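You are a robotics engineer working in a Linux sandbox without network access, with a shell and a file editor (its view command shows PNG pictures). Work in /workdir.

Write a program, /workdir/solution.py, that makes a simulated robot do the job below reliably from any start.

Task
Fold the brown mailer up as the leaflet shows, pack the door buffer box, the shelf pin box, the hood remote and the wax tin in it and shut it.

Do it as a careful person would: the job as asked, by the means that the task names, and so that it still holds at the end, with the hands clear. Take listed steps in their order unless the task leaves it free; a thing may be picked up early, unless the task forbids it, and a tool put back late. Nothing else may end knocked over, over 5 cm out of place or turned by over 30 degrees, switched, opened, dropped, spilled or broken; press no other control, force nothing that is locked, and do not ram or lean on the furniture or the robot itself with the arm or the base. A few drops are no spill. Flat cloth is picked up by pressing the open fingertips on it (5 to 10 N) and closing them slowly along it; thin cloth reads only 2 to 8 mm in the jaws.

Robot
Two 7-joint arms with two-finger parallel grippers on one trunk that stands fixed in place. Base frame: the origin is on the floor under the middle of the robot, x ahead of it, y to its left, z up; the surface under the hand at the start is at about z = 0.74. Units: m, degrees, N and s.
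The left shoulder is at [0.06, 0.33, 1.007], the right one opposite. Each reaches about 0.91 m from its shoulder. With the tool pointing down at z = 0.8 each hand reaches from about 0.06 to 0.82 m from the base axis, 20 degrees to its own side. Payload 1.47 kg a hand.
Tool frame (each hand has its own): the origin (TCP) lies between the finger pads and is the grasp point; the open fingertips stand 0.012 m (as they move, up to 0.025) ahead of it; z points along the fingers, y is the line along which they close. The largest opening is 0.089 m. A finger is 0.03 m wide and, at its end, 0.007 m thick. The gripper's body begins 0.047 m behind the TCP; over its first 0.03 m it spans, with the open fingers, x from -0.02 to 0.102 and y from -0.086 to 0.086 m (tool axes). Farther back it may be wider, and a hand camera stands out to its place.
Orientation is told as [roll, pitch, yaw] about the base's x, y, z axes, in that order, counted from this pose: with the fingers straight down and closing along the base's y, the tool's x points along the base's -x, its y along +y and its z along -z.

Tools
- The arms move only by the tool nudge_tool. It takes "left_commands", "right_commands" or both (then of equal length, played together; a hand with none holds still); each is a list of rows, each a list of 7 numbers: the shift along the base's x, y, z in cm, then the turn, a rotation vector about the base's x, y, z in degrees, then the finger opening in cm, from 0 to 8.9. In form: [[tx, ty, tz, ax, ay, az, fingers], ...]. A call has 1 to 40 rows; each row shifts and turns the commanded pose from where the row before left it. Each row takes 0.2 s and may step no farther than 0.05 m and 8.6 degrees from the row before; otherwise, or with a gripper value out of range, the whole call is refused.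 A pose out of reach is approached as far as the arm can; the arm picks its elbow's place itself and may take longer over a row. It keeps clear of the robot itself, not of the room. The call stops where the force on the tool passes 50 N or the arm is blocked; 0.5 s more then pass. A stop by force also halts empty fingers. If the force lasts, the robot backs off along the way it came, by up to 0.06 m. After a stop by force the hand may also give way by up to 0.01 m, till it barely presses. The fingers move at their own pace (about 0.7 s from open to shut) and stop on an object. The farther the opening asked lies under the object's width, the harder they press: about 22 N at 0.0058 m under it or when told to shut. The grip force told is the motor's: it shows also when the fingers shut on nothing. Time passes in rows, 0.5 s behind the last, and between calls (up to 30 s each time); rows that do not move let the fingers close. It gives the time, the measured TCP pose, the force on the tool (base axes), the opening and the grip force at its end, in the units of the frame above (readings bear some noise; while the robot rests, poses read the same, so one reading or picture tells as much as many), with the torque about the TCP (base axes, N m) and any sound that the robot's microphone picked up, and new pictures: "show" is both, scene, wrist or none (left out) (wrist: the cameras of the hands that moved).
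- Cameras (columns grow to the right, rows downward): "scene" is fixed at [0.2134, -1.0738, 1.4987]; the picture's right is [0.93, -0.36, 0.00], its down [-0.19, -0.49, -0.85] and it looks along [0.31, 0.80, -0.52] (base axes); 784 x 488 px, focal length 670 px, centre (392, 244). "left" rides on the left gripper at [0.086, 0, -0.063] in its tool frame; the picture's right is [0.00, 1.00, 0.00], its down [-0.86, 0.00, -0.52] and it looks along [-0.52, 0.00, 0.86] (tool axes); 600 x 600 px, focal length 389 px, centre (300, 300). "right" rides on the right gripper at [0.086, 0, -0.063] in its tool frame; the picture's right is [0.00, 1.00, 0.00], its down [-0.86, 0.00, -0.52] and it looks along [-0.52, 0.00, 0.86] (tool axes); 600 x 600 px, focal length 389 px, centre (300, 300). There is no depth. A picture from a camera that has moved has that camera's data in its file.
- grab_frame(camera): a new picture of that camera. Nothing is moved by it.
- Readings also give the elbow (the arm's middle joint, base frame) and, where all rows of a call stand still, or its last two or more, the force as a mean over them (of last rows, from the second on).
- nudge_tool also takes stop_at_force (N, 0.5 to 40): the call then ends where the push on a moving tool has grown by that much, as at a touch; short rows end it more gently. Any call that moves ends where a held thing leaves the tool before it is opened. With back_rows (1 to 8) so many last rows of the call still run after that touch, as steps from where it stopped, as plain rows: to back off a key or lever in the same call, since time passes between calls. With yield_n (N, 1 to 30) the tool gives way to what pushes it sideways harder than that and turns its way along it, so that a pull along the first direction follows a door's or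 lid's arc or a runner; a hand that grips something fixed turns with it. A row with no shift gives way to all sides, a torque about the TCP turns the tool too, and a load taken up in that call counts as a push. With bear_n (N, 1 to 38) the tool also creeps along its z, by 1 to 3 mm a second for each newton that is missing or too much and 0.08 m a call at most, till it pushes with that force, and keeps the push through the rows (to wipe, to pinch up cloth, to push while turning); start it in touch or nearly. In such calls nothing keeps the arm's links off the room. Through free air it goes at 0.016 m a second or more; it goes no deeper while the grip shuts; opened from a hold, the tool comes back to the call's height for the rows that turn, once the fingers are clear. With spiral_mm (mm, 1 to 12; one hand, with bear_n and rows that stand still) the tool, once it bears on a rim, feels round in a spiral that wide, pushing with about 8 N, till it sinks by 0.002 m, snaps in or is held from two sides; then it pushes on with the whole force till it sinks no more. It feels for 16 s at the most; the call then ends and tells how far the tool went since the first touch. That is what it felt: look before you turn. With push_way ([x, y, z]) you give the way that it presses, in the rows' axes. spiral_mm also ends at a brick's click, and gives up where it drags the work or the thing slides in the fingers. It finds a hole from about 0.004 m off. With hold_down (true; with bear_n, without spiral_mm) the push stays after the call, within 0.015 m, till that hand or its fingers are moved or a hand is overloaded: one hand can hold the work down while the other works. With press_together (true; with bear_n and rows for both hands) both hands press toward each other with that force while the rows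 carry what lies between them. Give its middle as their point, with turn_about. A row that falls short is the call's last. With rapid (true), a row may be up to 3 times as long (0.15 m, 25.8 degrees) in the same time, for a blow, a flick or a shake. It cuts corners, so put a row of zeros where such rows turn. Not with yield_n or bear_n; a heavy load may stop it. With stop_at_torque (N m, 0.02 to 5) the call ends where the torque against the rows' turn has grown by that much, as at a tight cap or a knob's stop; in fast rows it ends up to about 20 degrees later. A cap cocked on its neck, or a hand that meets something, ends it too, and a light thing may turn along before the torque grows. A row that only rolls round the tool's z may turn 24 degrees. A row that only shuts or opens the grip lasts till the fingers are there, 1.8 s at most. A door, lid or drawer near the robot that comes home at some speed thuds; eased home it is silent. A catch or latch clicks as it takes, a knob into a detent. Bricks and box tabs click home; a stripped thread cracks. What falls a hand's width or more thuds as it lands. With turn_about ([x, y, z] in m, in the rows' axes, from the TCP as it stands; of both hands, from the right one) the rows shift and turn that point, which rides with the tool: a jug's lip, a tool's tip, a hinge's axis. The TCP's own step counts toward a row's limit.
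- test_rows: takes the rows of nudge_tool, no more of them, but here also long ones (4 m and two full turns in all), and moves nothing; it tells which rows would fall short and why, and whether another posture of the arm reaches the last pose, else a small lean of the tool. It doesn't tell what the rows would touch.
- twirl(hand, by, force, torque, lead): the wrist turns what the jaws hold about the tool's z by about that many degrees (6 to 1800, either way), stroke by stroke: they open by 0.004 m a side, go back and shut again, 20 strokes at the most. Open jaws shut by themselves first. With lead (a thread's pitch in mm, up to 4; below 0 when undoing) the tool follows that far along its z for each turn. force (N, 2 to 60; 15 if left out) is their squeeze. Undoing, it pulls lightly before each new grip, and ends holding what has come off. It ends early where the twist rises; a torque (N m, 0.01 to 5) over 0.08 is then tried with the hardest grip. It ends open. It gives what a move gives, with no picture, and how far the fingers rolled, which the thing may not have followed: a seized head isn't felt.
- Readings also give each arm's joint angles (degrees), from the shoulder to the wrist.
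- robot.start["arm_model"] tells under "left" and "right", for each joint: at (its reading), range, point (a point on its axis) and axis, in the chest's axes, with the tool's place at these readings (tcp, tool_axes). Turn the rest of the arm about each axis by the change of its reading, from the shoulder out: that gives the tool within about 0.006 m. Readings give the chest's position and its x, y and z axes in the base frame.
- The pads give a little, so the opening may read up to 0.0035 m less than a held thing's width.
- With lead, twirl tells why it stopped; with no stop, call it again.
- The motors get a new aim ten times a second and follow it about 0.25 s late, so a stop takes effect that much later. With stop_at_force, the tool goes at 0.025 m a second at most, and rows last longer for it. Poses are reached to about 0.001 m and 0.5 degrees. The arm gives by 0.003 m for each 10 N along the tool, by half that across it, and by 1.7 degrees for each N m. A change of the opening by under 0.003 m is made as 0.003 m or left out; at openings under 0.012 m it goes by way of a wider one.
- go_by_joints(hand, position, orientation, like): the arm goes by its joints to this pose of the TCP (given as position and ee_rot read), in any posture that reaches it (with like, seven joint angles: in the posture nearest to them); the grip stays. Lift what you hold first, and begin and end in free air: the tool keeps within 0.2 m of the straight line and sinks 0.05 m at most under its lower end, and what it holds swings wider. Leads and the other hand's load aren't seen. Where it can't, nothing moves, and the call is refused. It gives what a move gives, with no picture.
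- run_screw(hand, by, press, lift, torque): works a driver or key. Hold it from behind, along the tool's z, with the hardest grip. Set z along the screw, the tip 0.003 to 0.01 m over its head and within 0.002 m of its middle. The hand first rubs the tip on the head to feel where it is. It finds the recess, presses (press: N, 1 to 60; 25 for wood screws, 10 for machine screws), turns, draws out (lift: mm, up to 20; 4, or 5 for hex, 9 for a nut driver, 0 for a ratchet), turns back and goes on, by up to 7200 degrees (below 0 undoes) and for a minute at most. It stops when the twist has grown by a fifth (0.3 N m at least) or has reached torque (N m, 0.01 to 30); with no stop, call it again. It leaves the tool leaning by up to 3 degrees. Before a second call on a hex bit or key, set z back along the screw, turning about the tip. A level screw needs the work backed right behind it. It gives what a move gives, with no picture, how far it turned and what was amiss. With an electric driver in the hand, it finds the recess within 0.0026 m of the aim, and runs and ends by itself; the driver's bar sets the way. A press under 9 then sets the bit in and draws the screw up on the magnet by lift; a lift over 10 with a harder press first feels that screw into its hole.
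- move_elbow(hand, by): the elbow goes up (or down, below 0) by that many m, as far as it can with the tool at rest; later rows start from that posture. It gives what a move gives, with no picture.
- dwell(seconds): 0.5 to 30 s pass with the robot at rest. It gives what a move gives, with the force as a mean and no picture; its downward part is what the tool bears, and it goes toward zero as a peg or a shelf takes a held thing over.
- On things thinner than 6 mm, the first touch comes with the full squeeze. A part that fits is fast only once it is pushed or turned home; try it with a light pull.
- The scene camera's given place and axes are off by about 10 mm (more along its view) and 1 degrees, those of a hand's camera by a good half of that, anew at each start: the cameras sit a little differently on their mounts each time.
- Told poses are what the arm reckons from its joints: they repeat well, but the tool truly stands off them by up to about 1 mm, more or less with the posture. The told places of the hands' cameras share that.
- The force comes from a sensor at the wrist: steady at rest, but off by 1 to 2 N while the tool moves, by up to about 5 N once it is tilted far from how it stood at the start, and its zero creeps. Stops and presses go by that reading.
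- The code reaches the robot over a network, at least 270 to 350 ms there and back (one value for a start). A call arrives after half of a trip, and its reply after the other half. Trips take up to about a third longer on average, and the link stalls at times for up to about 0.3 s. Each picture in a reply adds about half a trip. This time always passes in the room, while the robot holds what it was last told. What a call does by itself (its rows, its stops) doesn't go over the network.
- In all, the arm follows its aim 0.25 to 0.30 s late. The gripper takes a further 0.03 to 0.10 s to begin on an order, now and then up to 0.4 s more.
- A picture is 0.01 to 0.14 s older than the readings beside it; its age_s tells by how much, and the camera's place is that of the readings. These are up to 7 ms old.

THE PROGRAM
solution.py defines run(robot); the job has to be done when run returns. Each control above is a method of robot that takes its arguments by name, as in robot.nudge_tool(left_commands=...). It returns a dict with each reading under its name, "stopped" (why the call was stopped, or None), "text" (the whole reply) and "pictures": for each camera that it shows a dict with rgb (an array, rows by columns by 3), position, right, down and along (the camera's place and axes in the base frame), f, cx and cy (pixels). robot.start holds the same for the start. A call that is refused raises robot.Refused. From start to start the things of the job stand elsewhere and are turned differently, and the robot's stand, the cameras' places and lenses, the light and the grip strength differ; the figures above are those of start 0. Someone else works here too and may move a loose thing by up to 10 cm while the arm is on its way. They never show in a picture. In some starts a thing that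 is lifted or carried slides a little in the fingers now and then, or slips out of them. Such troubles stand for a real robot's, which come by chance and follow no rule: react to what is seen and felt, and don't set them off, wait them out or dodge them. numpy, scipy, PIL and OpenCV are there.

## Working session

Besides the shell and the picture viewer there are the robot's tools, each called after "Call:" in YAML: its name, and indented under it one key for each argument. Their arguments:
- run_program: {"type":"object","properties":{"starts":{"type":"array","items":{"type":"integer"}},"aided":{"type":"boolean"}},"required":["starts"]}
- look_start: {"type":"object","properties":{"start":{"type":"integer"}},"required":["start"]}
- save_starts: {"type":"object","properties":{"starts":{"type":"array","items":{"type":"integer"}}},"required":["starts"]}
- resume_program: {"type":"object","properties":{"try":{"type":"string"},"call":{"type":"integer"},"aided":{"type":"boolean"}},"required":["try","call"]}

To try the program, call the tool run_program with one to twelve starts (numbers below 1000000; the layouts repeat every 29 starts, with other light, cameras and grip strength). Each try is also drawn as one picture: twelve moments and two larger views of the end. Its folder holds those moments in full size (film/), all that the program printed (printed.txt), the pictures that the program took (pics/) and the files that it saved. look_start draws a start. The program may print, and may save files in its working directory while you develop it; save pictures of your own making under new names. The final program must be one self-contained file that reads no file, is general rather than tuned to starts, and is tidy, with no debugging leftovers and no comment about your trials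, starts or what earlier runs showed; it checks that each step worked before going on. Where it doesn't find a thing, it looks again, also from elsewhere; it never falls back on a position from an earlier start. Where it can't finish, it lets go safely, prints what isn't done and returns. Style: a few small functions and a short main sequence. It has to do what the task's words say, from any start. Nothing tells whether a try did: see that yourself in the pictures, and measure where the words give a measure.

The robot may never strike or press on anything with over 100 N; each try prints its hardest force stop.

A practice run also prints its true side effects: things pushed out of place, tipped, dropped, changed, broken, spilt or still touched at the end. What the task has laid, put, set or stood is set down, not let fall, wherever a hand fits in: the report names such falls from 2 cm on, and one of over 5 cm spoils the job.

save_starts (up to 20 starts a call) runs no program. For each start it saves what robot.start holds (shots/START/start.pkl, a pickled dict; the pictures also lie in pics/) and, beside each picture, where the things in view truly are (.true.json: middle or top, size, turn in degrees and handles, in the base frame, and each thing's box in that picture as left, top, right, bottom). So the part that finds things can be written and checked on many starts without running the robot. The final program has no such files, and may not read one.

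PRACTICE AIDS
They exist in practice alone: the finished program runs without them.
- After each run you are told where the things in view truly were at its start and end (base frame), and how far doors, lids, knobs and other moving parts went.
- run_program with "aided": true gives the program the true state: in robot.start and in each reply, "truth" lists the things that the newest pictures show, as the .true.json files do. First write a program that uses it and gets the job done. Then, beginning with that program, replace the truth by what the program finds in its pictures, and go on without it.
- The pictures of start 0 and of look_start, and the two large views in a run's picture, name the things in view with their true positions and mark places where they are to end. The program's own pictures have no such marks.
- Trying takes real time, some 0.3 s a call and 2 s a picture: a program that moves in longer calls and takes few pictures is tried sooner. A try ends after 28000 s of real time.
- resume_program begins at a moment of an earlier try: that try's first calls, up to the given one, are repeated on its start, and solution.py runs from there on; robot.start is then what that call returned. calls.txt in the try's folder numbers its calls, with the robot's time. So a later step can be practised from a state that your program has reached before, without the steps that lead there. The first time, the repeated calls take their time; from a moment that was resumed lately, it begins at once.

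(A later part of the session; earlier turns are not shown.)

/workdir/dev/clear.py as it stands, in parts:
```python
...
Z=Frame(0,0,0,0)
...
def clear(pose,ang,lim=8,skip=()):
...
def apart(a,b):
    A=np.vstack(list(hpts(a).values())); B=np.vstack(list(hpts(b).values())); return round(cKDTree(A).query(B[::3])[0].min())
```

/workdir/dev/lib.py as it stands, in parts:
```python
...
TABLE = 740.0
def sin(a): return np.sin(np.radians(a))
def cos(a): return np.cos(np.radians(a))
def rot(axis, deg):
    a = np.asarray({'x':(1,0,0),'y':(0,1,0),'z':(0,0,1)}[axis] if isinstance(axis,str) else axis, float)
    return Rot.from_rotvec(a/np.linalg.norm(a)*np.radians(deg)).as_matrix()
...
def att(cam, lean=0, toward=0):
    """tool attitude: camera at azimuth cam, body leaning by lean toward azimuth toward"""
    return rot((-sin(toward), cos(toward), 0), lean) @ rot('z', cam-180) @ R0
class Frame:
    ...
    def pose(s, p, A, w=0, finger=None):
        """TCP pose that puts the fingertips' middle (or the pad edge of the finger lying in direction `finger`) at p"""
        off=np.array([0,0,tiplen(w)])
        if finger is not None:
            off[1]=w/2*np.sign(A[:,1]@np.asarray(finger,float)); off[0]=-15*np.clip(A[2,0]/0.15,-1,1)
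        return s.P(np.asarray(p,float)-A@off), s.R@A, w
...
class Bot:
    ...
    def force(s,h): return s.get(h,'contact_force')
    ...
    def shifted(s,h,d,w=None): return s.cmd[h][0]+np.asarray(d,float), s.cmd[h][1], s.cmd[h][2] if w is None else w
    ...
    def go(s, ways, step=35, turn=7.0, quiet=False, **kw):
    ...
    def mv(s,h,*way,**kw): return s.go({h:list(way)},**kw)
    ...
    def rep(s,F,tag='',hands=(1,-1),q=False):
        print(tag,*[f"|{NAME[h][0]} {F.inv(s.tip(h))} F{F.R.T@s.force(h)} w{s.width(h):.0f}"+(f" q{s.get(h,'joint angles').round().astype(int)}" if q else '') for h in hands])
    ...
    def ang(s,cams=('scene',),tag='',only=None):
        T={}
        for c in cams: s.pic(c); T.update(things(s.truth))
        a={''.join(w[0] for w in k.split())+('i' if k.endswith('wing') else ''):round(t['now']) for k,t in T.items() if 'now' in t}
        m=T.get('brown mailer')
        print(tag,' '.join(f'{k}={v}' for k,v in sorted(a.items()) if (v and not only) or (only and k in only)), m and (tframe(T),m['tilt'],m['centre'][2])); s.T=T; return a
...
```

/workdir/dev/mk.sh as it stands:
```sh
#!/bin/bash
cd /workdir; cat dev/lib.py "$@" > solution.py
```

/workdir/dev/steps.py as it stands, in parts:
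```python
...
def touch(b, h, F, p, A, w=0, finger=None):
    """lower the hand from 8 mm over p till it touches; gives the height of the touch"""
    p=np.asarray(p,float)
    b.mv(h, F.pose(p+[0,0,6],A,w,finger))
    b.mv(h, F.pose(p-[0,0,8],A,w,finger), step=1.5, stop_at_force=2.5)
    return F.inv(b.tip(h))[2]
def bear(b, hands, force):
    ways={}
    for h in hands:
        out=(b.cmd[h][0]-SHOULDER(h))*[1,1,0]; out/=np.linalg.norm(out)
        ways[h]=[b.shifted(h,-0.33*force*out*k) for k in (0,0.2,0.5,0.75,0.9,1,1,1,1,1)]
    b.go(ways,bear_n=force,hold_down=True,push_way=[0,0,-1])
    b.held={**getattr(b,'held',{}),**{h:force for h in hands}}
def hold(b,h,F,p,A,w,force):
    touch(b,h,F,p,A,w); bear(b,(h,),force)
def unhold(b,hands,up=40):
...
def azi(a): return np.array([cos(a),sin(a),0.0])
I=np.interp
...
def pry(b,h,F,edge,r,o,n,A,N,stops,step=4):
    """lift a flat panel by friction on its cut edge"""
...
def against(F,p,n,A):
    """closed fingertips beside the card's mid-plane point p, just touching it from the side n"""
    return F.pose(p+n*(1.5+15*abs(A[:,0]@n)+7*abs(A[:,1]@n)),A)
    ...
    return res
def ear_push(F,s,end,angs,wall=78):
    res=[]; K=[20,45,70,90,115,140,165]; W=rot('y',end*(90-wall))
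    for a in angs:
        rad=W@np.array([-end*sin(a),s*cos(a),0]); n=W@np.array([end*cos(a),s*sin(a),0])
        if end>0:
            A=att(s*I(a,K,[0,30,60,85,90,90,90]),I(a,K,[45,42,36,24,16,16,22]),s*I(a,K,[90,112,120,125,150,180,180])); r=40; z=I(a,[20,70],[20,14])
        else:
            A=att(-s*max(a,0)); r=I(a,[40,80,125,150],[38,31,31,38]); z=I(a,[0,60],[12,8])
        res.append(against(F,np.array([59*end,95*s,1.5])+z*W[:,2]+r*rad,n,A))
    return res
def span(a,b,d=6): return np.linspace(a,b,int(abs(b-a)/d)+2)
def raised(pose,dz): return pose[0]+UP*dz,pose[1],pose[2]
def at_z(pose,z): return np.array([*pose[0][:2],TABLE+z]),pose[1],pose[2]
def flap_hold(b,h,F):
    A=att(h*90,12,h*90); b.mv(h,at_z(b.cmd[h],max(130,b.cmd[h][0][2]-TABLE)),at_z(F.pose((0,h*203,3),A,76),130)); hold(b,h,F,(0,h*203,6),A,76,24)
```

```bash
cd /workdir; python - <<'EOF'
s=open('dev/steps.py').read()
i=s.index('def ear_push'); j=s.index('def span')
s=s[:i]+'''def ear_push(F,s,end,angs,wall=78,gap=0):
    res=[]; K=[20,45,70,90,115,140,165]; W=rot('y',end*(90-wall))
    for a in angs:
        rad=W@np.array([-end*sin(a),s*cos(a),0]); n=np.array([end*cos(a),s*sin(a),0]); H=np.array([59*end,95*s,1.5])
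        if end>0:
            A=att(s*I(a,K,[0,30,60,85,90,90,90]),I(a,K,[45,42,36,24,16,16,22]),s*I(a,K,[90,112,120,125,150,180,180])); z=I(a,[20,70],[20,14])
            res.append(against(F,H+z*W[:,2]+40*rad+gap*n,W@n,A))
        else:
            p=H+I(a,[80,100],[56,18])*W[:,2]+I(a,[40,80,125,150],[38,34,34,38])*rad+(16.5+gap)*n
            res.append(F.pose((*p[:2],25),att(-s*max(a,0))))
    return res
def side_pose(F,s,inner,outer,z): return F.pose((0,s*(98.3+(inner+outer)/2),z),att(180),outer-inner)
def side_push(F,s,angs,gap=0):
    """the inner finger's back lifts the side flap (to 90) and lays its inner wall over (to 180)"""
    res=[]
    for a in angs:
        if a<=90: d,z=130*cos(a)+1.5*sin(a)+gap,130*sin(a)-I(a,[20,90],[14,18])
        else: d,z=-I(a,[90,180],[0,3.3])+48*cos(a)+1.5*sin(a),64.6+48*sin(a)-1.5*cos(a)
        res.append(side_pose(F,s,d+7,d+7+I(a,[120,180],[40,60]),z))
    return res
def side_roll(F,s,angs):
    """both fingers astride the side wall roll its inner wall from level (0) down to upright (90)"""
    res=[]
    for a in angs:
        r=I(a,[0,60],[38,44]); res.append(side_pose(F,s,-6.7-r*cos(a)-1.5*sin(a),1.5+I(a,[10,35],[14,0]),64.6-r*sin(a)+1.5*cos(a)))
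    return res
'''+s[j:]
open('dev/steps.py','w').write(s)
EOF
cat > dev/t.py <<'EOF'
from clear import *
exec(open('steps.py').read())
for a in (0,20,45,70,90,115,140,165):
    p=ear_push(Z,-1,-1,[a],69)[0]; ang=dict(fw=68,bw=69,rbe=85,rfe=a)
    print(a,(p[0]+p[1][:,2]*24.4),clear(p,ang,5))
base=dict(fw=72,bw=72,rbe=85,rfe=85,lbe=85,lfe=85)
for v,lean,w in ((50,25,56),(45,20,56),(40,25,40),(55,15,40)):
    H=Z.pose((-8,v,3),att(90,lean,90),w); print('holder',v,lean,w,clear(H,base,8))
    print([apart(H,p) for p in side_push(Z,-1,[90,135,180])+side_roll(Z,-1,[0,30,60,90])])
for a in (20,50,90,120,150,180):
    p=side_push(Z,-1,[a])[0]; print(a,clear(p,dict(base,row=min(a,90),rwt=max(a-90,0)),6))
for a in (0,20,45,70,90):
    p=side_roll(Z,-1,[a])[0]; print(a,p[2],clear(p,dict(base,row=90,rwt=90,riw=a,fw=85,bw=85),6))
EOF
cd dev; python t.py
```

```text
0 [ -95.6 -133.    25. ] {'tip+/rfe': 0, 'fin+/rfe': 1, 'tip-/rfe': 1, 'fin-/rfe': -1}
20 [ -82.4 -136.4   25. ] {'tip+/rfe': 2, 'fin+/rfe': 0, 'tip-/rfe': 2, 'fin-/rfe': -1}
45 [ -66.  -133.2   25. ] {'tip+/rfe': 3, 'fin+/rfe': 0, 'tip-/rfe': 3, 'fin-/rfe': -1}
70 [ -54.  -122.5   25. ] {'tip+/rfe': 2, 'fin+/rfe': 0, 'tip-/rfe': 1, 'fin-/rfe': 0}
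90 [ -40.5 -111.5   25. ] {'tip+/rfe': 0, 'fin+/rfe': 0, 'tip-/rfe': 0, 'fin-/rfe': 0}
115 [-29.7 -95.6  25. ] {'tip+/rfe': -1, 'fin+/rfe': 3, 'tip-/rfe': 0, 'fin-/rfe': 4}
140 [-31.  -77.7  25. ] {'tip+/rfe': 0, 'tip-/rfe': 0}
165 [-40.3 -62.6  25. ] {'tip+/rfe': 1, 'tip-/rfe': 2}
holder 50 25 56 {'tip+/base': 0, 'tip-/base': -1, 'fin-/fw': 4, 'body/lfe': -1, 'fin-/lfe': 2, 'body/lbe': -1, 'fin+/lbe': 3, 'tip+/z': -3, 'tip-/z': -3}
[124, 86, 62, 61, 65, 76, 87]
holder 45 20 56 {'tip+/base': 0, 'tip-/base': 0, 'fin-/fw': 5, 'body/lfe': 5, 'body/lbe': 7, 'tip+/z': -2, 'tip-/z': -2}
[110, 72, 46, 46, 49, 61, 72]
holder 40 25 40 {'tip+/base': -1, 'tip-/base': 0, 'body/lfe': 3, 'body/lbe': 4, 'tip+/z': -3, 'tip-/z': -3}
[115, 77, 53, 52, 56, 67, 78]
holder 55 15 40 {'tip+/base': 0, 'tip-/base': 0, 'body/lfe': 3, 'body/lbe': 5, 'tip+/z': -1, 'tip-/z': -1}
[108, 70, 46, 46, 49, 61, 72]
20 {'tip+/riw': 0}
50 {'tip+/riw': 0, 'fin+/riw': 6}
90 {'tip+/riw': 0, 'fin+/riw': 3}
120 {'tip+/riw': 0}
150 {'tip+/riw': -1}
180 {'tip+/riw': 0}
0 60.2 {'tip+/riw': 0}
20 54.700735046424846 {'tip+/riw': 0}
45 39.3126983722081 {'tip-/rfe': -1, 'fin-/rfe': 5, 'tip-/rbe': -1, 'fin-/rbe': 5, 'tip-/row': 0, 'fin-/row': 0, 'tip-/rwt': 3, 'fin-/rwt': 0, 'tip+/riw': 0}
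70 24.65842523750829 {'tip-/rfe': -1, 'fin-/rfe': -1, 'tip-/rbe': -1, 'fin-/rbe': -1, 'tip-/row': 0, 'fin-/row': 0, 'fin-/rwt': 0, 'tip+/riw': 0}
90 9.700000000000003 {'tip-/rfe': -1, 'fin-/rfe': -1, 'tip-/rbe': -1, 'fin-/rbe': -1, 'tip-/row': 0, 'fin-/row': 0, 'fin+/rwt': 1, 'fin-/rwt': 1, 'tip+/riw': 0, 'fin+/riw': 0}
```

```bash
cd /workdir; cat >> dev/steps.py <<'EOF'
def ears(b,F,s,wb,wf):
    p0=ear_push(F,s,1,[-15],wb,8)[0]; p1=(p0[0]+F.R@[10,s*70,60],p0[1],0)
    b.mv(s,at_z(b.cmd[s],max(b.cmd[s][0][2]-TABLE,110)),at_z(p1,110),p1,p0); b.rep(F,'be0',(s,),q=True)
    b.mv(s,*ear_push(F,s,1,span(-15,162,5),wb)); b.rep(F,'be',(s,),q=True)
    b.mv(s,*ear_push(F,s,1,span(150,70,8),wb)); b.mv(s,b.shifted(s,(0,s*40,60)))
    p0=ear_push(F,s,-1,[0],wf,14)[0]
    b.mv(s,at_z(b.cmd[s],110),at_z(p0,110),p0); b.rep(F,'fe0',(s,),q=True)
    b.mv(s,*ear_push(F,s,-1,span(0,162,5),wf)); b.rep(F,'fe',(s,),q=True)
    b.mv(s,*ear_push(F,s,-1,span(150,70,8),wf)); b.mv(s,b.shifted(s,(0,s*20,90)));  b.ang((1,-1))
EOF
cat > dev/e.py <<'EOF'
def run(robot):
    b=Bot(robot); F=Frame(512,3,0); s=-1
    b.mv(s,b.shifted(s,(0,s*100,0)))
    ears(b,F,-1,69,68)
    unhold(b,(1,),100); flap_hold(b,-1,F); b.rep(F,'flap',q=True)
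    ears(b,F,1,69,68)
    unhold(b,(-1,),100); b.ang((1,-1,'scene'))
EOF
dev/mk.sh dev/steps.py dev/e.py
```

```text
(no output)
```

Call:
resume_program:
  try: "runs/027_start9"
  call: 101
  aided: true

```text
start 9: the program ran to its end; ended at 276 s after 32 calls; force stops 0; side effects: none; picture: runs/029_start9/film.png
truly, at the start (base frame, m): brown mailer middle [0.575, 0.005, 0.741], turned -93.0 degrees; door buffer box middle [0.558, -0.285, 0.748], turned -85.0 degrees; brown mailer inside top [0.579, 0.005, 0.743], turned -93.0 degrees; shelf pin box middle [0.52, 0.307, 0.749], turned -121.0 degrees; hood remote middle [0.719, -0.296, 0.748], turned -163.0 degrees; wax tin middle [0.716, 0.243, 0.749], turned 23.0 degrees; brown mailer right front ear middle [0.479, -0.111, 0.741], turned to -0.0 degrees (shut 90.0, open 0.0); brown mailer right inner wall middle [0.564, -0.194, 0.741], turned to 0.0 degrees (shut 90.0, open 0.0); brown mailer right wall top middle [0.566, -0.16, 0.741], turned to 0.0 degrees (shut 90.0, open 0.0); brown mailer left front ear middle [0.493, 0.131, 0.741], turned to -0.0 degrees (shut 90.0, open 0.0); brown mailer right outer wall middle [0.568, -0.125, 0.741], turned to -0.0 degrees (shut 90.0, open 0.0); brown mailer left inner wall middle [0.587, 0.204, 0.741], turned to 0.0 degrees (shut 90.0, open 0.0); brown mailer left wall top middle [0.585, 0.169, 0.741], turned to 0.0 degrees (shut 90.0, open 0.0); brown mailer left outer wall middle [0.583, 0.135, 0.741], turned to -0.0 degrees (shut 90.0, open 0.0); brown mailer right back ear middle [0.657, -0.121, 0.741], turned to 0.0 degrees (shut 90.0, open 0.0); brown mailer front wall middle [0.485, 0.01, 0.741], turned to 0.0 degrees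 (shut 90.0, open 0.0)
truly, at the end (base frame, m): brown mailer middle [0.511, 0.003, 0.741], turned -90.0 degrees; door buffer box middle [0.558, -0.285, 0.748], turned -85.0 degrees; brown mailer inside top [0.515, 0.003, 0.743], turned -90.0 degrees; shelf pin box middle [0.52, 0.307, 0.749], turned -121.0 degrees; hood remote middle [0.719, -0.296, 0.748], turned -163.0 degrees; wax tin middle [0.716, 0.243, 0.749], turned 23.0 degrees; brown mailer left front ear middle [0.46, 0.103, 0.781], turned to 81.3 degrees (shut 90.0, open 0.0); brown mailer right inner wall middle [0.509, -0.196, 0.742], turned to 0.0 degrees (shut 90.0, open 0.0); brown mailer right wall top middle [0.509, -0.162, 0.742], turned to -0.0 degrees (shut 90.0, open 0.0); brown mailer right outer wall middle [0.51, -0.127, 0.742], turned to 0.0 degrees (shut 90.0, open 0.0); brown mailer right back ear middle [0.562, -0.096, 0.781], turned to 81.5 degrees (shut 90.0, open 0.0); brown mailer right front ear middle [0.458, -0.095, 0.781], turned to 81.7 degrees (shut 90.0, open 0.0); brown mailer left outer wall middle [0.512, 0.133, 0.742], turned to 0.0 degrees (shut 90.0, open 0.0); brown mailer left wall top middle [0.512, 0.168, 0.742], turned to -0.1 degrees (shut 90.0, open 0.0); brown mailer left back ear middle [0.564, 0.101, 0.781], turned to 81.8 degrees (shut 90.0, open 0.0); brown mailer right lid wing middle [0.631, -0.108, 0.846], turned to 1.4 degrees (shut 90.0, open 0.0)
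truly, parts that move: brown mailer right front ear turns from 90 (shut) to 0 (open) degrees: -0 at the start, -0 to 81.7 on the way, 81.7 at the end; brown mailer right inner wall turns from 90 (shut) to 0 (open) degrees: 0 at the start, 0 to 0.1 on the way, 0 at the end; brown mailer right wall top turns from 90 (shut) to 0 (open) degrees: 0 at the start, -0.1 to 0 on the way, -0 at the end; brown mailer left front ear turns from 90 (shut) to 0 (open) degrees: -0 at the start, -0 to 156 on the way, 81.3 at the end; brown mailer right outer wall turns from 90 (shut) to 0 (open) degrees: -0 at the start, -0 to -0 on the way, 0 at the end; brown mailer left inner wall turns from 90 (shut) to 0 (open) degrees: 0 at the start, 0 to 0.1 on the way, 0.1 at the end; brown mailer left wall top turns from 90 (shut) to 0 (open) degrees: 0 at the start, -0.1 to 0 on the way, -0.1 at the end; brown mailer left outer wall turns from 90 (shut) to 0 (open) degrees: -0 at the start, -0 to -0 on the way, 0 at the end
be0 |r [  98.  -128.1   11.5] F[-0.5  0.2 -0.4] w0 q[ -9  40  17 105  51  46 -36]
be |r [ 42.7 -60.5  23.5] F[-0.7  0.   0. ] w0 q[ 62  28 -30 125   6  13 122]
fe0 |r [-110.7 -132.9   25.7] F[-0.3  0.2 -0.2] w0 q[  3   6  27 144  -6  30  35]
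fe |r [-39.3 -64.2  25.6] F[ 0.5  0.  -0.3] w0 q[ -14   30   49  122  -34   42 -105]
 lbe=-1 rbe=82 rfe=82 (F(512.0,3.0,-0.5), 0, 0.742)
eased |l [511.7 206.4   5.9] F[0.  0.  0.3] w79
flap |l [ -1.3 202.7 104.7] F[-0.1 -0.2 -0.8] w79 q[ 14   7  -3 129  18  43  88] |r [  -0.7 -203.1    5.2] F[-2.7  2.3 24.4] w80 q[ -9  21  22 132   9  25  93]
be0 |l [ 97.8 127.5  11.3] F[ 0.4  0.5 -0.7] w0 q[ -5  39  12 104  54  48 -37]
be |l [43.1 59.9 23.6] F[-0.9  0.3 -0.2] w0 q[ 63  28 -31 126   9  12 119]
fe0 |l [-110.2  132.4   25. ] F[-0.1 -0.3 -0.1] w0 q[  6   6  23 145  -5  30  33]
fe |l [-38.   63.5  25. ] F[0.6 0.5 0.3] w0 q[ -11   28   45  122  -30   41 -108]
 lbe=82 lfe=81 rbe=82 rfe=82 (F(511.0,3.0,-0.3), 0, 0.741)
  > stopped in row 5 (right hand): the held thing left the tool; the commanded pose is now the measured one
eased |r [ 511.5 -201.7    9.3] F[-0.6  0.1 -0.3] w86
 lbe=82 lfe=81 rbe=82 rfe=82 rlwi=1 (F(511.0,3.0,-0.5), 0, 0.741)
```

```bash
cd /workdir; tail -2 runs/029_start9/calls.txt; cat > dev/e.py <<'EOF'
def run(robot):
    b=Bot(robot); F=Frame(511,3,-0.5); s=-1; AH=att(-s*90,23,-s*90); n=azi(s*90); AP=att(180,6,s*90); only=('row','rwt','riw','fw','bw','rfe','rbe')
    b.mv(s,*[(None,F.R@att(s*a),60) for a in (60,0,-90,-180)],turn=8); b.rep(F,'turned',q=True)
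    b.go({-s:[F.pose((-3,-s*45,110),AH,40),F.pose((-3,-s*45,30),AH,40)],s:[F.pose((0,s*240,40),AP,60,n)]})
    hold(b,-s,F,(-3,-s*45,6),AH,40,24); b.rep(F,'held',q=True); b.ang((1,-1))
    a=pry(b,s,F,(0,s*228.5),130.2,n,n,AP,4.5,(10,25,40,55)); b.rep(F,'pried',q=True); A=b.ang((1,-1))
    if a<42: return
    p0=side_push(F,s,[15],12)[0]
    b.mv(s,at_z(p0,b.cmd[s][0][2]-TABLE),p0)
    for a0,a1 in ((15,50),(53,90),(95,135),(138,180)):
        b.mv(s,*side_push(F,s,span(a0,a1,4)),step=12); b.rep(F,a1,q=True); b.ang((1,-1),only=only)
    for a0,a1 in ((0,20),(23,45),(48,70),(73,90)):
        b.mv(s,*side_roll(F,s,span(a0,a1,4)),step=12); b.rep(F,a1,q=True); b.ang((1,-1),only=only)
    b.mv(s,(None,None,4),(None,None,4)); b.rep(F,'squeezed'); b.ang((1,-1),only=only)
    b.mv(s,(None,None,30)); b.mv(s,b.shifted(s,(0,0,100))); b.ang((1,-1,'scene'))
EOF
dev/mk.sh dev/steps.py dev/e.py
```

```text
132 274.7 s grab_frame
133 275.3 s grab_frame
```

Call:
resume_program:
  try: "runs/029_start9"
  call: 133
  aided: true

```text
start 9: the program ran to its end; ended at 313 s after 17 calls; force stops 0; side effects: wb box is still touched; picture: runs/030_start9/film.png
truly, at the start (base frame, m): brown mailer middle [0.575, 0.005, 0.741], turned -93.0 degrees; door buffer box middle [0.558, -0.285, 0.748], turned -85.0 degrees; brown mailer inside top [0.579, 0.005, 0.743], turned -93.0 degrees; shelf pin box middle [0.52, 0.307, 0.749], turned -121.0 degrees; hood remote middle [0.719, -0.296, 0.748], turned -163.0 degrees; wax tin middle [0.716, 0.243, 0.749], turned 23.0 degrees; brown mailer right front ear middle [0.479, -0.111, 0.741], turned to -0.0 degrees (shut 90.0, open 0.0); brown mailer right inner wall middle [0.564, -0.194, 0.741], turned to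 0.0 degrees (shut 90.0, open 0.0); brown mailer right wall top middle [0.566, -0.16, 0.741], turned to 0.0 degrees (shut 90.0, open 0.0); brown mailer left front ear middle [0.493, 0.131, 0.741], turned to -0.0 degrees (shut 90.0, open 0.0); brown mailer right outer wall middle [0.568, -0.125, 0.741], turned to -0.0 degrees (shut 90.0, open 0.0); brown mailer left inner wall middle [0.587, 0.204, 0.741], turned to 0.0 degrees (shut 90.0, open 0.0); brown mailer left wall top middle [0.585, 0.169, 0.741], turned to 0.0 degrees (shut 90.0, open 0.0); brown mailer left outer wall middle [0.583, 0.135, 0.741], turned to -0.0 degrees (shut 90.0, open 0.0); brown mailer right back ear middle [0.657, -0.121, 0.741], turned to 0.0 degrees (shut 90.0, open 0.0); brown mailer front wall middle [0.485, 0.01, 0.741], turned to 0.0 degrees (shut 90.0, open 0.0)
truly, at the end (base frame, m): brown mailer middle [0.511, 0.003, 0.741], turned -91.0 degrees; door buffer box middle [0.558, -0.285, 0.748], turned -85.0 degrees; brown mailer inside top [0.515, 0.003, 0.743], turned -91.0 degrees; shelf pin box middle [0.52, 0.307, 0.749], turned -121.0 degrees; hood remote middle [0.719, -0.296, 0.748], turned -163.0 degrees; wax tin middle [0.716, 0.243, 0.749], turned 23.0 degrees; brown mailer left front ear middle [0.46, 0.103, 0.781], turned to 81.3 degrees (shut 90.0, open 0.0); brown mailer left back ear middle [0.564, 0.101, 0.781], turned to 81.8 degrees (shut 90.0, open 0.0); brown mailer left outer wall middle [0.512, 0.133, 0.742], turned to 0.0 degrees (shut 90.0, open 0.0); brown mailer front wall middle [0.436, 0.004, 0.768], turned to 59.3 degrees (shut 90.0, open 0.0); brown mailer back wall middle [0.586, 0.002, 0.769], turned to 58.6 degrees (shut 90.0, open 0.0); brown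 mailer right wall top middle [0.509, -0.162, 0.742], turned to -0.9 degrees (shut 90.0, open 0.0); brown mailer right front ear middle [0.458, -0.095, 0.781], turned to 81.6 degrees (shut 90.0, open 0.0); brown mailer right back ear middle [0.563, -0.096, 0.781], turned to 81.5 degrees (shut 90.0, open 0.0); brown mailer right inner wall middle [0.509, -0.196, 0.742], turned to -0.9 degrees (shut 90.0, open 0.0); brown mailer right outer wall middle [0.51, -0.127, 0.742], turned to 0.9 degrees (shut 90.0, open 0.0)
truly, parts that move: brown mailer right front ear turns from 90 (shut) to 0 (open) degrees: -0 at the start, -0 to 81.7 on the way, 81.6 at the end; brown mailer right inner wall turns from 90 (shut) to 0 (open) degrees: 0 at the start, -0.9 to 11.4 on the way, -0.9 at the end; brown mailer right wall top turns from 90 (shut) to 0 (open) degrees: 0 at the start, -0.9 to 12.2 on the way, -0.9 at the end; brown mailer left front ear turns from 90 (shut) to 0 (open) degrees: -0 at the start, -0 to 156 on the way, 81.3 at the end; brown mailer right outer wall turns from 90 (shut) to 0 (open) degrees: -0 at the start, -0 to 12.7 on the way, 0.9 at the end; brown mailer left inner wall turns from 90 (shut) to 0 (open) degrees: 0 at the start, 0 to 0.1 on the way, 0.1 at the end; brown mailer left wall top turns from 90 (shut) to 0 (open) degrees: 0 at the start, -0.1 to 0 on the way, -0.1 at the end; brown mailer left outer wall turns from 90 (shut) to 0 (open) degrees: -0 at the start, -0 to -0 on the way, 0 at the end
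turned |l [-54.4 141.1 114.9] F[ 0.  -0.4 -0.5] w0 q[ -7   1  32 131  -1  48 -44] |r [   1.  -206.3  100. ] F[-0.4 -0.  -0.4] w60 q[ -32   12   48  126  -12   47 -155]
held |l [-3.  44.5  8. ] F[-1.  -3.2 24.1] w42 q[  4  26  24 125  28  23  88] |r [  -0.4 -210.    43.3] F[-0.7  0.3 -0.5] w60 q[ -32   19   46  130  -14   36 -157]
 bw=59 fw=59 lbe=82 lfe=81 rfe=82 (F(511.0,3.0,-0.6), 0, 0.741)
catch 1 [-0.   4.7 -0.7] [-1.1 -6.4  2.7] [1.2 0.5 0.4]
 pry 10 4.7 [-0.2 -5.2 -0.9]
 pry 25 4.2 [-0.3 -2.7 -1.3]
 pry 40 5.5 [-0.7  0.3 -0.2]
pried |l [-3.1 44.9  8. ] F[-1.6 -2.4 24.7] w42 q[  4  26  24 125  28  23  88] |r [  -0.1 -163.9   83.1] F[-0.7  0.1 -0.3] w60 q[ -30   16   49  126  -10   42 -154]
 bw=59 fw=59 lbe=82 lfe=81 rbe=82 rfe=82 riw=-1 row=1 rwt=-1 (F(511.0,3.0,-0.6), 0, 0.741)
```

```bash
cd /workdir; cat runs/030_start9/calls.txt | tail -18; cat > dev/e.py <<'EOF'
def run(robot):
    b=Bot(robot); F=Frame(511,3,-0.5); s=-1; AH=att(-s*90,23,-s*90); n=azi(s*90); AP=att(180,6,s*90); only=('row','rwt','riw','fw','bw','rfe','rbe')
    b.mv(s,*[(None,F.R@att(s*a),60) for a in (60,0,-90,-180)],turn=8); b.rep(F,'turned',q=True)
    b.go({-s:[F.pose((-3,-s*45,110),AH,40),F.pose((-3,-s*45,30),AH,40)],s:[F.pose((0,s*240,40),AP,60,n)]})
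    hold(b,-s,F,(-3,-s*45,6),AH,40,24); b.rep(F,'held',q=True)
    a=pry(b,s,F,(0,s*228.5),63,n,n,AP,7.5,(15,30,45,62),3); b.rep(F,'pried',q=True); A=b.ang((1,-1))
    if a<42: return
    p0=side_push(F,s,[10],12)[0]
    b.mv(s,at_z(p0,b.cmd[s][0][2]-TABLE),p0)
    for a0,a1 in ((10,25),(28,50),(53,90),(95,135),(138,180)):
        b.mv(s,*side_push(F,s,span(a0,a1,4)),step=12); b.rep(F,a1,(s,),q=True); b.ang((1,-1),only=only)
    for a0,a1 in ((0,20),(23,45),(48,70),(73,90)):
        b.mv(s,*side_roll(F,s,span(a0,a1,4)),step=12); b.rep(F,a1,(s,),q=True); b.ang((1,-1),only=only)
    b.mv(s,(None,None,4),(None,None,4)); b.rep(F,'squeezed'); b.ang((1,-1),only=only)
    b.mv(s,(None,None,30)); b.mv(s,b.shifted(s,(0,0,100))); b.ang((1,-1,'scene'))
EOF
dev/mk.sh dev/steps.py dev/e.py
```

```text
133 275.3 s grab_frame
134 283.5 s nudge_tool
135 289.6 s nudge_tool
136 290.7 s nudge_tool
137 292.7 s nudge_tool
138 295.6 s nudge_tool
139 295.9 s grab_frame
140 296.5 s grab_frame
141 297.7 s nudge_tool
142 299.9 s nudge_tool
143 301.0 s nudge_tool
144 303.1 s nudge_tool
145 304.4 s nudge_tool
146 306.5 s nudge_tool
147 309.2 s nudge_tool
148 311.9 s nudge_tool
149 312.2 s grab_frame
150 312.7 s grab_frame
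```

Call:
resume_program:
  try: "runs/029_start9"
  call: 133
  aided: true

```text
start 9: the program ran to its end; ended at 358 s after 53 calls; force stops 0; side effects: wb box is still touched; picture: runs/031_start9/film.png
truly, at the start (base frame, m): brown mailer middle [0.575, 0.005, 0.741], turned -93.0 degrees; door buffer box middle [0.558, -0.285, 0.748], turned -85.0 degrees; brown mailer inside top [0.579, 0.005, 0.743], turned -93.0 degrees; shelf pin box middle [0.52, 0.307, 0.749], turned -121.0 degrees; hood remote middle [0.719, -0.296, 0.748], turned -163.0 degrees; wax tin middle [0.716, 0.243, 0.749], turned 23.0 degrees; brown mailer right front ear middle [0.479, -0.111, 0.741], turned to -0.0 degrees (shut 90.0, open 0.0); brown mailer right inner wall middle [0.564, -0.194, 0.741], turned to 0.0 degrees (shut 90.0, open 0.0); brown mailer right wall top middle [0.566, -0.16, 0.741], turned to 0.0 degrees (shut 90.0, open 0.0); brown mailer left front ear middle [0.493, 0.131, 0.741], turned to -0.0 degrees (shut 90.0, open 0.0); brown mailer right outer wall middle [0.568, -0.125, 0.741], turned to -0.0 degrees (shut 90.0, open 0.0); brown mailer left inner wall middle [0.587, 0.204, 0.741], turned to 0.0 degrees (shut 90.0, open 0.0); brown mailer left wall top middle [0.585, 0.169, 0.741], turned to 0.0 degrees (shut 90.0, open 0.0); brown mailer left outer wall middle [0.583, 0.135, 0.741], turned to -0.0 degrees (shut 90.0, open 0.0); brown mailer right back ear middle [0.657, -0.121, 0.741], turned to 0.0 degrees (shut 90.0, open 0.0); brown mailer front wall middle [0.485, 0.01, 0.741], turned to 0.0 degrees (shut 90.0, open 0.0)
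truly, at the end (base frame, m): brown mailer middle [0.509, 0.004, 0.741], turned -92.0 degrees; door buffer box middle [0.558, -0.285, 0.748], turned -85.0 degrees; brown mailer inside top [0.513, 0.004, 0.743], turned -92.0 degrees; shelf pin box middle [0.52, 0.307, 0.749], turned -121.0 degrees; hood remote middle [0.719, -0.296, 0.748], turned -163.0 degrees; wax tin middle [0.716, 0.243, 0.749], turned 23.0 degrees; brown mailer left front ear middle [0.466, 0.105, 0.779], turned to 77.8 degrees (shut 90.0, open 0.0); brown mailer left back ear middle [0.568, 0.101, 0.781], turned to 81.8 degrees (shut 90.0, open 0.0); brown mailer left outer wall middle [0.513, 0.134, 0.742], turned to 0.0 degrees (shut 90.0, open 0.0); brown mailer front wall middle [0.439, 0.006, 0.771], turned to 68.3 degrees (shut 90.0, open 0.0); brown mailer back wall middle [0.587, 0.002, 0.767], turned to 54.1 degrees (shut 90.0, open 0.0); brown mailer left wall top middle [0.514, 0.168, 0.742], turned to -0.1 degrees (shut 90.0, open 0.0); brown mailer right front ear middle [0.46, -0.096, 0.779], turned to 76.6 degrees (shut 90.0, open 0.0); brown mailer right back ear middle [0.563, -0.102, 0.78], turned to 70.4 degrees (shut 90.0, open 0.0); brown mailer right lid wing middle [0.635, -0.11, 0.84], turned to 1.4 degrees (shut 90.0, open 0.0); brown mailer right outer wall middle [0.506, -0.126, 0.742], turned to 0.1 degrees (shut 90.0, open 0.0)
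truly, parts that move: brown mailer right front ear turns from 90 (shut) to 0 (open) degrees: -0 at the start, -0 to 84.6 on the way, 76.6 at the end; brown mailer right inner wall turns from 90 (shut) to 0 (open) degrees: 0 at the start, 0 to 50.9 on the way, 22 at the end; brown mailer right wall top turns from 90 (shut) to 0 (open) degrees: 0 at the start, -0.4 to 14.6 on the way, -0.4 at the end; brown mailer left front ear turns from 90 (shut) to 0 (open) degrees: -0 at the start, -0 to 81.3 on the way, 77.8 at the end; brown mailer right outer wall turns from 90 (shut) to 0 (open) degrees: -0 at the start, -0 to 6.1 on the way, 0.1 at the end; brown mailer left inner wall turns from 90 (shut) to 0 (open) degrees: 0 at the start, 0 to 0.1 on the way, 0.1 at the end; brown mailer left wall top turns from 90 (shut) to 0 (open) degrees: 0 at the start, -0.1 to 0 on the way, -0.1 at the end; brown mailer left outer wall turns from 90 (shut) to 0 (open) degrees: -0 at the start, -0 to -0 on the way, 0 at the end
turned |l [-54.4 141.2 114.9] F[ 0.2  0.  -0.3] w0 q[ -7   1  32 131  -1  48 -44] |r [   1.1 -206.5   99.7] F[-0.5 -0.  -0.5] w60 q[ -31   12   48  126  -12   46 -155]
held |l [-3.3 44.8  8.1] F[-2.  -1.4 25.2] w42 q[  4  26  24 125  29  23  88] |r [  -0.1 -210.    43.4] F[-0.6  0.1 -0.5] w60 q[ -32   19   45  130  -13   36 -157]
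catch 1 [-0.   6.7 -0.7] [-1.6 -8.7  3.3] [0.1 1.2 0.1]
 pry 15 6.7 [-0.2 -9.4 -1.7]
 pry 30 5.4 [-0.2 -6.9 -2.1]
 pry 45 5.9 [-2.  -9.3 -3. ]
 pry 62 4.6 [-2.1 -9.  -2.5]
pried |l [-3.4 45.1  8.1] F[-0.8 -1.  23. ] w42 q[  4  26  23 125  29  23  88] |r [  -0.6 -174.    64.6] F[-0.7  0.2 -0.5] w60 q[ -30   18   48  128  -12   39 -154]
 bw=59 fw=59 lbe=82 lfe=81 rbe=82 rfe=82 riw=22 (F(511.0,3.0,-0.6), 0, 0.741)
25 |r [  -0.8 -243.8   41. ] F[-1.1 -0.7 -0.4] w40 q[ -31   17   42  130  -19   38 -155]
 bw=59 fw=59 riw=35 row=6 rwt=6 (F(511.0,4.0,-0.5), 0, 0.741)
50 |r [  -0.6 -209.3   83.9] F[-0.5 -0.  -0.6] w40 q[ -30   13   46  127  -13   45 -155]
 bw=59 fw=59 rfe=82 riw=22 row=0 rwt=0 (F(511.0,4.0,-0.6), 0, 0.741)
90 |r [  -0.9 -126.2  112.1] F[-0.8 -0.2 -0.6] w40 q[ -21   16   48  119  -16   51 -144]
 bw=59 fw=59 rbe=82 rfe=82 row=0 (F(511.0,4.0,-0.6), 0, 0.741)
135 |r [ -0.8 -92.6  99.6] F[-0.6 -0.2 -0.3] w43 q[ -16   21   47  116  -20   51 -138]
 bw=59 fw=59 rbe=82 rfe=82 row=0 (F(511.0,4.0,-0.6), 0, 0.741)
180 |r [ -0.8 -83.3  66. ] F[-0.6 -0.2 -0.3] w60 q[ -12   26   44  116  -24   47 -134]
 bw=59 fw=59 rbe=82 rfe=82 row=0 rwt=0 (F(511.0,4.0,-0.6), 0, 0.741)
20 |r [ -0.8 -80.7  52.4] F[-0.7 -0.  -0.2] w54 q[ -11   28   43  116  -26   46 -132]
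 bw=59 fw=59 rbe=82 rfe=82 row=0 rwt=0 (F(511.0,4.0,-0.6), 0, 0.741)
45 |r [ -0.7 -79.3  36.2] F[ 0.7 -0.5  1. ] w40 q[  -9   29   41  116  -28   44 -131]
 bw=59 fw=61 rbe=82 rfe=82 row=0 rwt=0 (F(511.0,4.0,-0.6), 0, 0.741)
70 |r [  3.5 -88.4  27.3] F[ 6.1 -2.   5. ] w25 q[ -10   30   40  117  -29   43 -131]
 bw=56 fw=72 rbe=77 rfe=80 row=0 rwt=0 (F(511.0,4.0,-0.9), 0, 0.741)
90 |r [  3.1 -95.5  24. ] F[ 6.8 -1.4  4. ] w10 q[ -10   29   40  118  -29   42 -131]
 bw=55 fw=77 rbe=74 rfe=81 riw=22 row=0 rwt=0 (F(509.0,4.0,-1.5), 0, 0.741)
squeezed |l [-4.6 45.4  8. ] F[-2.9 -0.2 24.2] w41 |r [  3.5 -94.9  23.8] F[ 6.9 -1.2  3.7] w3
 bw=55 fw=77 rbe=74 rfe=85 riw=22 row=0 rwt=0 (F(509.0,4.0,-1.5), 0, 0.741)
 bw=54 fw=68 lbe=82 lfe=78 rbe=70 rfe=77 rlwi=1 (F(509.0,4.0,-1.5), 0, 0.741)
```

```bash
cd /workdir; python - <<'EOF'
s=open('dev/steps.py').read()
i=s.index('def side_push'); j=s.index('def span')
s=s[:i]+'''def side_push(F,s,angs,gap=0):
    """one finger leads the inner wall round by these angles, the other closes on the outer wall"""
    res=[]
    for a in angs:
        outer=I(a,[22,67,94,136],[0,14,45,90]); top=outer+I(a,[22,67,136,228],[0,10,8,90])
        crease=63.1*azi(outer)[:2]+6.7*azi(top)[:2]+[0,1.5]; r=60.4 if a<90 else I(a,[180,181,240],[44,37,44])
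        d,z=crease+r*azi(a)[:2]+1.5*azi(a-90)[:2]
        d+=gap+(7 if a<=180 else 0); z-=16.4 if a<90 else 0
        res.append(side_pose(F,s,d,d+I(a,[120,180],[40,60]) if a<=180 else I(a,[180,195,220],[20,16,1.5]),z))
    return res
'''+s[j:]
open('dev/steps.py','w').write(s)
EOF
tail -45 runs/031_start9/calls.txt | head -12; cat > dev/e.py <<'EOF'
def run(robot):
    b=Bot(robot); F=Frame(511,3,-0.5); s=-1; only=('row','rwt','riw','fw','bw','rfe','rbe')
    p0=side_push(F,s,[22],10)[0]
    b.mv(s,at_z(p0,b.cmd[s][0][2]-TABLE),p0)
    for a0,a1 in ((22,67),(70,94),(97,136),(140,180),(184,205),(208,228),(231,250),(253,270)):
        b.mv(s,*side_push(F,s,span(a0,a1,4)),step=12); b.rep(F,a1,(s,)); b.ang((1,-1),only=only)
    b.mv(s,(None,None,4),(None,None,4)); b.rep(F,'squeezed'); b.ang((1,-1),only=only)
    b.mv(s,(None,None,30)); b.mv(s,b.shifted(s,(0,0,100))); b.ang((1,-1,'scene'))
EOF
dev/mk.sh dev/steps.py dev/e.py
```

```text
142 301.9 s nudge_tool
143 303.6 s nudge_tool
144 305.7 s nudge_tool
145 307.8 s nudge_tool
146 309.9 s nudge_tool
147 312.2 s nudge_tool
148 313.7 s nudge_tool
149 314.1 s grab_frame
150 314.6 s grab_frame
151 316.6 s nudge_tool
152 318.6 s nudge_tool
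153 318.9 s grab_frame
```

Call:
resume_program:
  try: "runs/031_start9"
  call: 150
  aided: true

```text
start 9: the program ran to its end; ended at 354 s after 33 calls; force stops 0; side effects: wb box is still touched; picture: runs/032_start9/film.png
truly, at the start (base frame, m): brown mailer middle [0.575, 0.005, 0.741], turned -93.0 degrees; door buffer box middle [0.558, -0.285, 0.748], turned -85.0 degrees; brown mailer inside top [0.579, 0.005, 0.743], turned -93.0 degrees; shelf pin box middle [0.52, 0.307, 0.749], turned -121.0 degrees; hood remote middle [0.719, -0.296, 0.748], turned -163.0 degrees; wax tin middle [0.716, 0.243, 0.749], turned 23.0 degrees; brown mailer right front ear middle [0.479, -0.111, 0.741], turned to -0.0 degrees (shut 90.0, open 0.0); brown mailer right inner wall middle [0.564, -0.194, 0.741], turned to 0.0 degrees (shut 90.0, open 0.0); brown mailer right wall top middle [0.566, -0.16, 0.741], turned to 0.0 degrees (shut 90.0, open 0.0); brown mailer left front ear middle [0.493, 0.131, 0.741], turned to -0.0 degrees (shut 90.0, open 0.0); brown mailer right outer wall middle [0.568, -0.125, 0.741], turned to -0.0 degrees (shut 90.0, open 0.0); brown mailer left inner wall middle [0.587, 0.204, 0.741], turned to 0.0 degrees (shut 90.0, open 0.0); brown mailer left wall top middle [0.585, 0.169, 0.741], turned to 0.0 degrees (shut 90.0, open 0.0); brown mailer left outer wall middle [0.583, 0.135, 0.741], turned to -0.0 degrees (shut 90.0, open 0.0); brown mailer right back ear middle [0.657, -0.121, 0.741], turned to 0.0 degrees (shut 90.0, open 0.0); brown mailer front wall middle [0.485, 0.01, 0.741], turned to 0.0 degrees (shut 90.0, open 0.0)
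truly, at the end (base frame, m): brown mailer middle [0.511, 0.004, 0.741], turned -90.0 degrees; door buffer box middle [0.558, -0.285, 0.748], turned -85.0 degrees; brown mailer inside top [0.515, 0.004, 0.743], turned -90.0 degrees; shelf pin box middle [0.52, 0.307, 0.749], turned -121.0 degrees; hood remote middle [0.719, -0.296, 0.748], turned -163.0 degrees; wax tin middle [0.716, 0.243, 0.749], turned 23.0 degrees; brown mailer right inner wall middle [0.51, -0.125, 0.823], turned to 64.8 degrees (shut 90.0, open 0.0); brown mailer left front ear middle [0.462, 0.103, 0.78], turned to 81.3 degrees (shut 90.0, open 0.0); brown mailer left back ear middle [0.562, 0.102, 0.78], turned to 81.8 degrees (shut 90.0, open 0.0); brown mailer left outer wall middle [0.512, 0.134, 0.742], turned to 0.0 degrees (shut 90.0, open 0.0); brown mailer front wall middle [0.438, 0.004, 0.769], turned to 62.0 degrees (shut 90.0, open 0.0); brown mailer back wall middle [0.585, 0.003, 0.769], turned to 62.0 degrees (shut 90.0, open 0.0); brown mailer right wall top middle [0.51, -0.137, 0.793], turned to 1.4 degrees (shut 90.0, open 0.0); brown mailer right front ear middle [0.46, -0.095, 0.78], turned to 81.7 degrees (shut 90.0, open 0.0); brown mailer right back ear middle [0.561, -0.096, 0.78], turned to 81.6 degrees (shut 90.0, open 0.0); brown mailer right outer wall middle [0.511, -0.115, 0.766], turned to 50.3 degrees (shut 90.0, open 0.0)
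truly, parts that move: brown mailer right front ear turns from 90 (shut) to 0 (open) degrees: -0 at the start, -0 to 91.2 on the way, 81.7 at the end; brown mailer right inner wall turns from 90 (shut) to 0 (open) degrees: 0 at the start, 0 to 110.4 on the way, 64.8 at the end; brown mailer right wall top turns from 90 (shut) to 0 (open) degrees: 0 at the start, -0.4 to 14.9 on the way, 1.4 at the end; brown mailer left front ear turns from 90 (shut) to 0 (open) degrees: -0 at the start, -0 to 81.3 on the way, 81.3 at the end; brown mailer right outer wall turns from 90 (shut) to 0 (open) degrees: -0 at the start, -0 to 90.4 on the way, 50.3 at the end; brown mailer left inner wall turns from 90 (shut) to 0 (open) degrees: 0 at the start, 0 to 0.1 on the way, 0.1 at the end; brown mailer left wall top turns from 90 (shut) to 0 (open) degrees: 0 at the start, -0.1 to 0 on the way, -0.1 at the end; brown mailer left outer wall turns from 90 (shut) to 0 (open) degrees: -0 at the start, -0 to -0 on the way, 0 at the end
67 |r [  -0.8 -217.5   58.4] F[-1.2 -1.6  0. ] w40
 bw=59 fw=59 rfe=82 riw=52 row=10 rwt=12 (F(511.0,4.0,-0.6), 0, 0.741)
94 |r [  -0.8 -172.2   96. ] F[-1.1 -1.4 -0.1] w40
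 bw=59 fw=59 rfe=82 riw=50 row=41 rwt=11 (F(511.0,4.0,-0.6), 0, 0.741)
136 |r [ -0.2 -96.3 103.5] F[-1.1 -0.5  0.6] w44
 bw=59 fw=59 rbe=87 rfe=87 riw=44 row=85 rwt=9 (F(511.0,4.0,-0.6), 0, 0.741)
180 |r [ -0.1 -86.7  70.7] F[ 0.3 -0.6  1.5] w59
 bw=59 fw=59 rbe=91 rfe=91 riw=80 row=90 rwt=12 (F(511.0,4.0,-0.6), 0, 0.741)
205 |r [ -0.1 -79.   56.1] F[-1.3  3.   6.5] w55
 bw=59 fw=60 rbe=89 rfe=89 riw=103 row=88 rwt=7 (F(511.0,4.0,-0.6), 0, 0.741)
228 |r [  0.3 -78.3  50.2] F[-12.7  -5.7  30.5] w44
 bw=61 fw=61 rbe=90 rfe=90 riw=108 row=90 rwt=12 (F(511.0,4.0,-0.6), 0, 0.741)
250 |r [  0.5 -78.2  47.8] F[-14.5  -1.3  42.1] w44
 bw=61 fw=61 rbe=90 rfe=90 riw=109 row=90 rwt=14 (F(511.0,4.0,-0.6), 0, 0.741)
270 |r [  0.4 -78.4  47.1] F[-15.    7.1  43.6] w43
 bw=62 fw=62 rbe=90 rfe=90 riw=108 row=90 rwt=15 (F(511.0,4.0,-0.6), 0, 0.741)
squeezed |l [-3.4 45.2  8.1] F[ 0.3 -1.7 23. ] w42 |r [  0.5 -78.5  47.1] F[-14.6   7.2  43.4] w43
 bw=62 fw=62 rbe=90 rfe=90 riw=108 row=90 rwt=15 (F(511.0,4.0,-0.3), 0, 0.741)
  > right hand out of reach, approached as far as the arm can: row 1 (row 1: the arm can't take that pose from this posture; short by 0.0 m and 3.0 degrees)
OFF right 31.9 3.7 [ -14.2   27.3   44.5  118.   -23.2   42.5 -135.8]
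  > stopped in row 3 (right hand): the held thing left the tool; the commanded pose is now the measured one
 bw=62 fw=62 lbe=82 lfe=81 rbe=82 rfe=82 riw=65 row=50 rwt=1 (F(511.0,4.0,-0.3), 0, 0.741)
```

```bash
cd /workdir; tail -34 runs/032_start9/calls.txt | head -16
cat >> dev/steps.py <<'EOF'
def ear_hold(b,h,F,force=12):
    A=att(h*90); b.mv(h,at_z(b.cmd[h],100),F.pose((0,h*100,90),A,80))
    z=touch(b,h,F,(0,h*100,68),A,80); print('ear top',z)
    way=[F.pose((0,h*I(t,[60,90],[100,97]),50.6*sin(t)+44*cos(t)-I(t,[60,70],[0.5,1.5])),A,2*(52+50.6*cos(t)-44*sin(t))) for t in span(61,90,2)]
    b.mv(h,*way); b.rep(F,'drawn',q=True)
    bear(b,(h,),force)
EOF
sed -i 's/def side_pose(F,s,inner,outer,z): return F.pose((0,/def side_pose(F,s,inner,outer,z): return F.pose((-8,/' dev/steps.py
cat > dev/e.py <<'EOF'
def run(robot):
    b=Bot(robot); F=Frame(511,3.5,-0.5); s=-1; only=('row','rwt','riw','fw','bw','rfe','rbe','lfe','lbe','l')
    b.mv(s,*side_push(F,s,[178]))
    unhold(b,(-s,),60); b.ang((1,-1),only=only)
    ear_hold(b,-s,F); b.rep(F,'ears held');  b.ang((1,-1),only=only)
    for a0,a1 in ((184,205),(208,228),(231,250),(253,270)):
        b.mv(s,*side_push(F,s,span(a0,a1,4)),step=12); b.rep(F,a1); b.ang((1,-1),only=only)
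        if b.force(s)[2]>20: return
    b.mv(s,(None,None,4),(None,None,4)); b.rep(F,'squeezed'); b.ang((1,-1),only=only)
    b.mv(s,(None,None,30)); b.mv(s,b.shifted(s,(0,0,100))); b.ang((1,-1,'scene'))
EOF
dev/mk.sh dev/steps.py dev/e.py
```

```text
150 314.6 s grab_frame
151 316.6 s nudge_tool
152 320.2 s nudge_tool
153 320.5 s grab_frame
154 321.0 s grab_frame
155 323.7 s nudge_tool
156 324.0 s grab_frame
157 324.5 s grab_frame
158 327.9 s nudge_tool
159 328.3 s grab_frame
160 328.8 s grab_frame
161 332.2 s nudge_tool
162 332.6 s grab_frame
163 333.1 s grab_frame
164 335.5 s nudge_tool
165 335.9 s grab_frame
```

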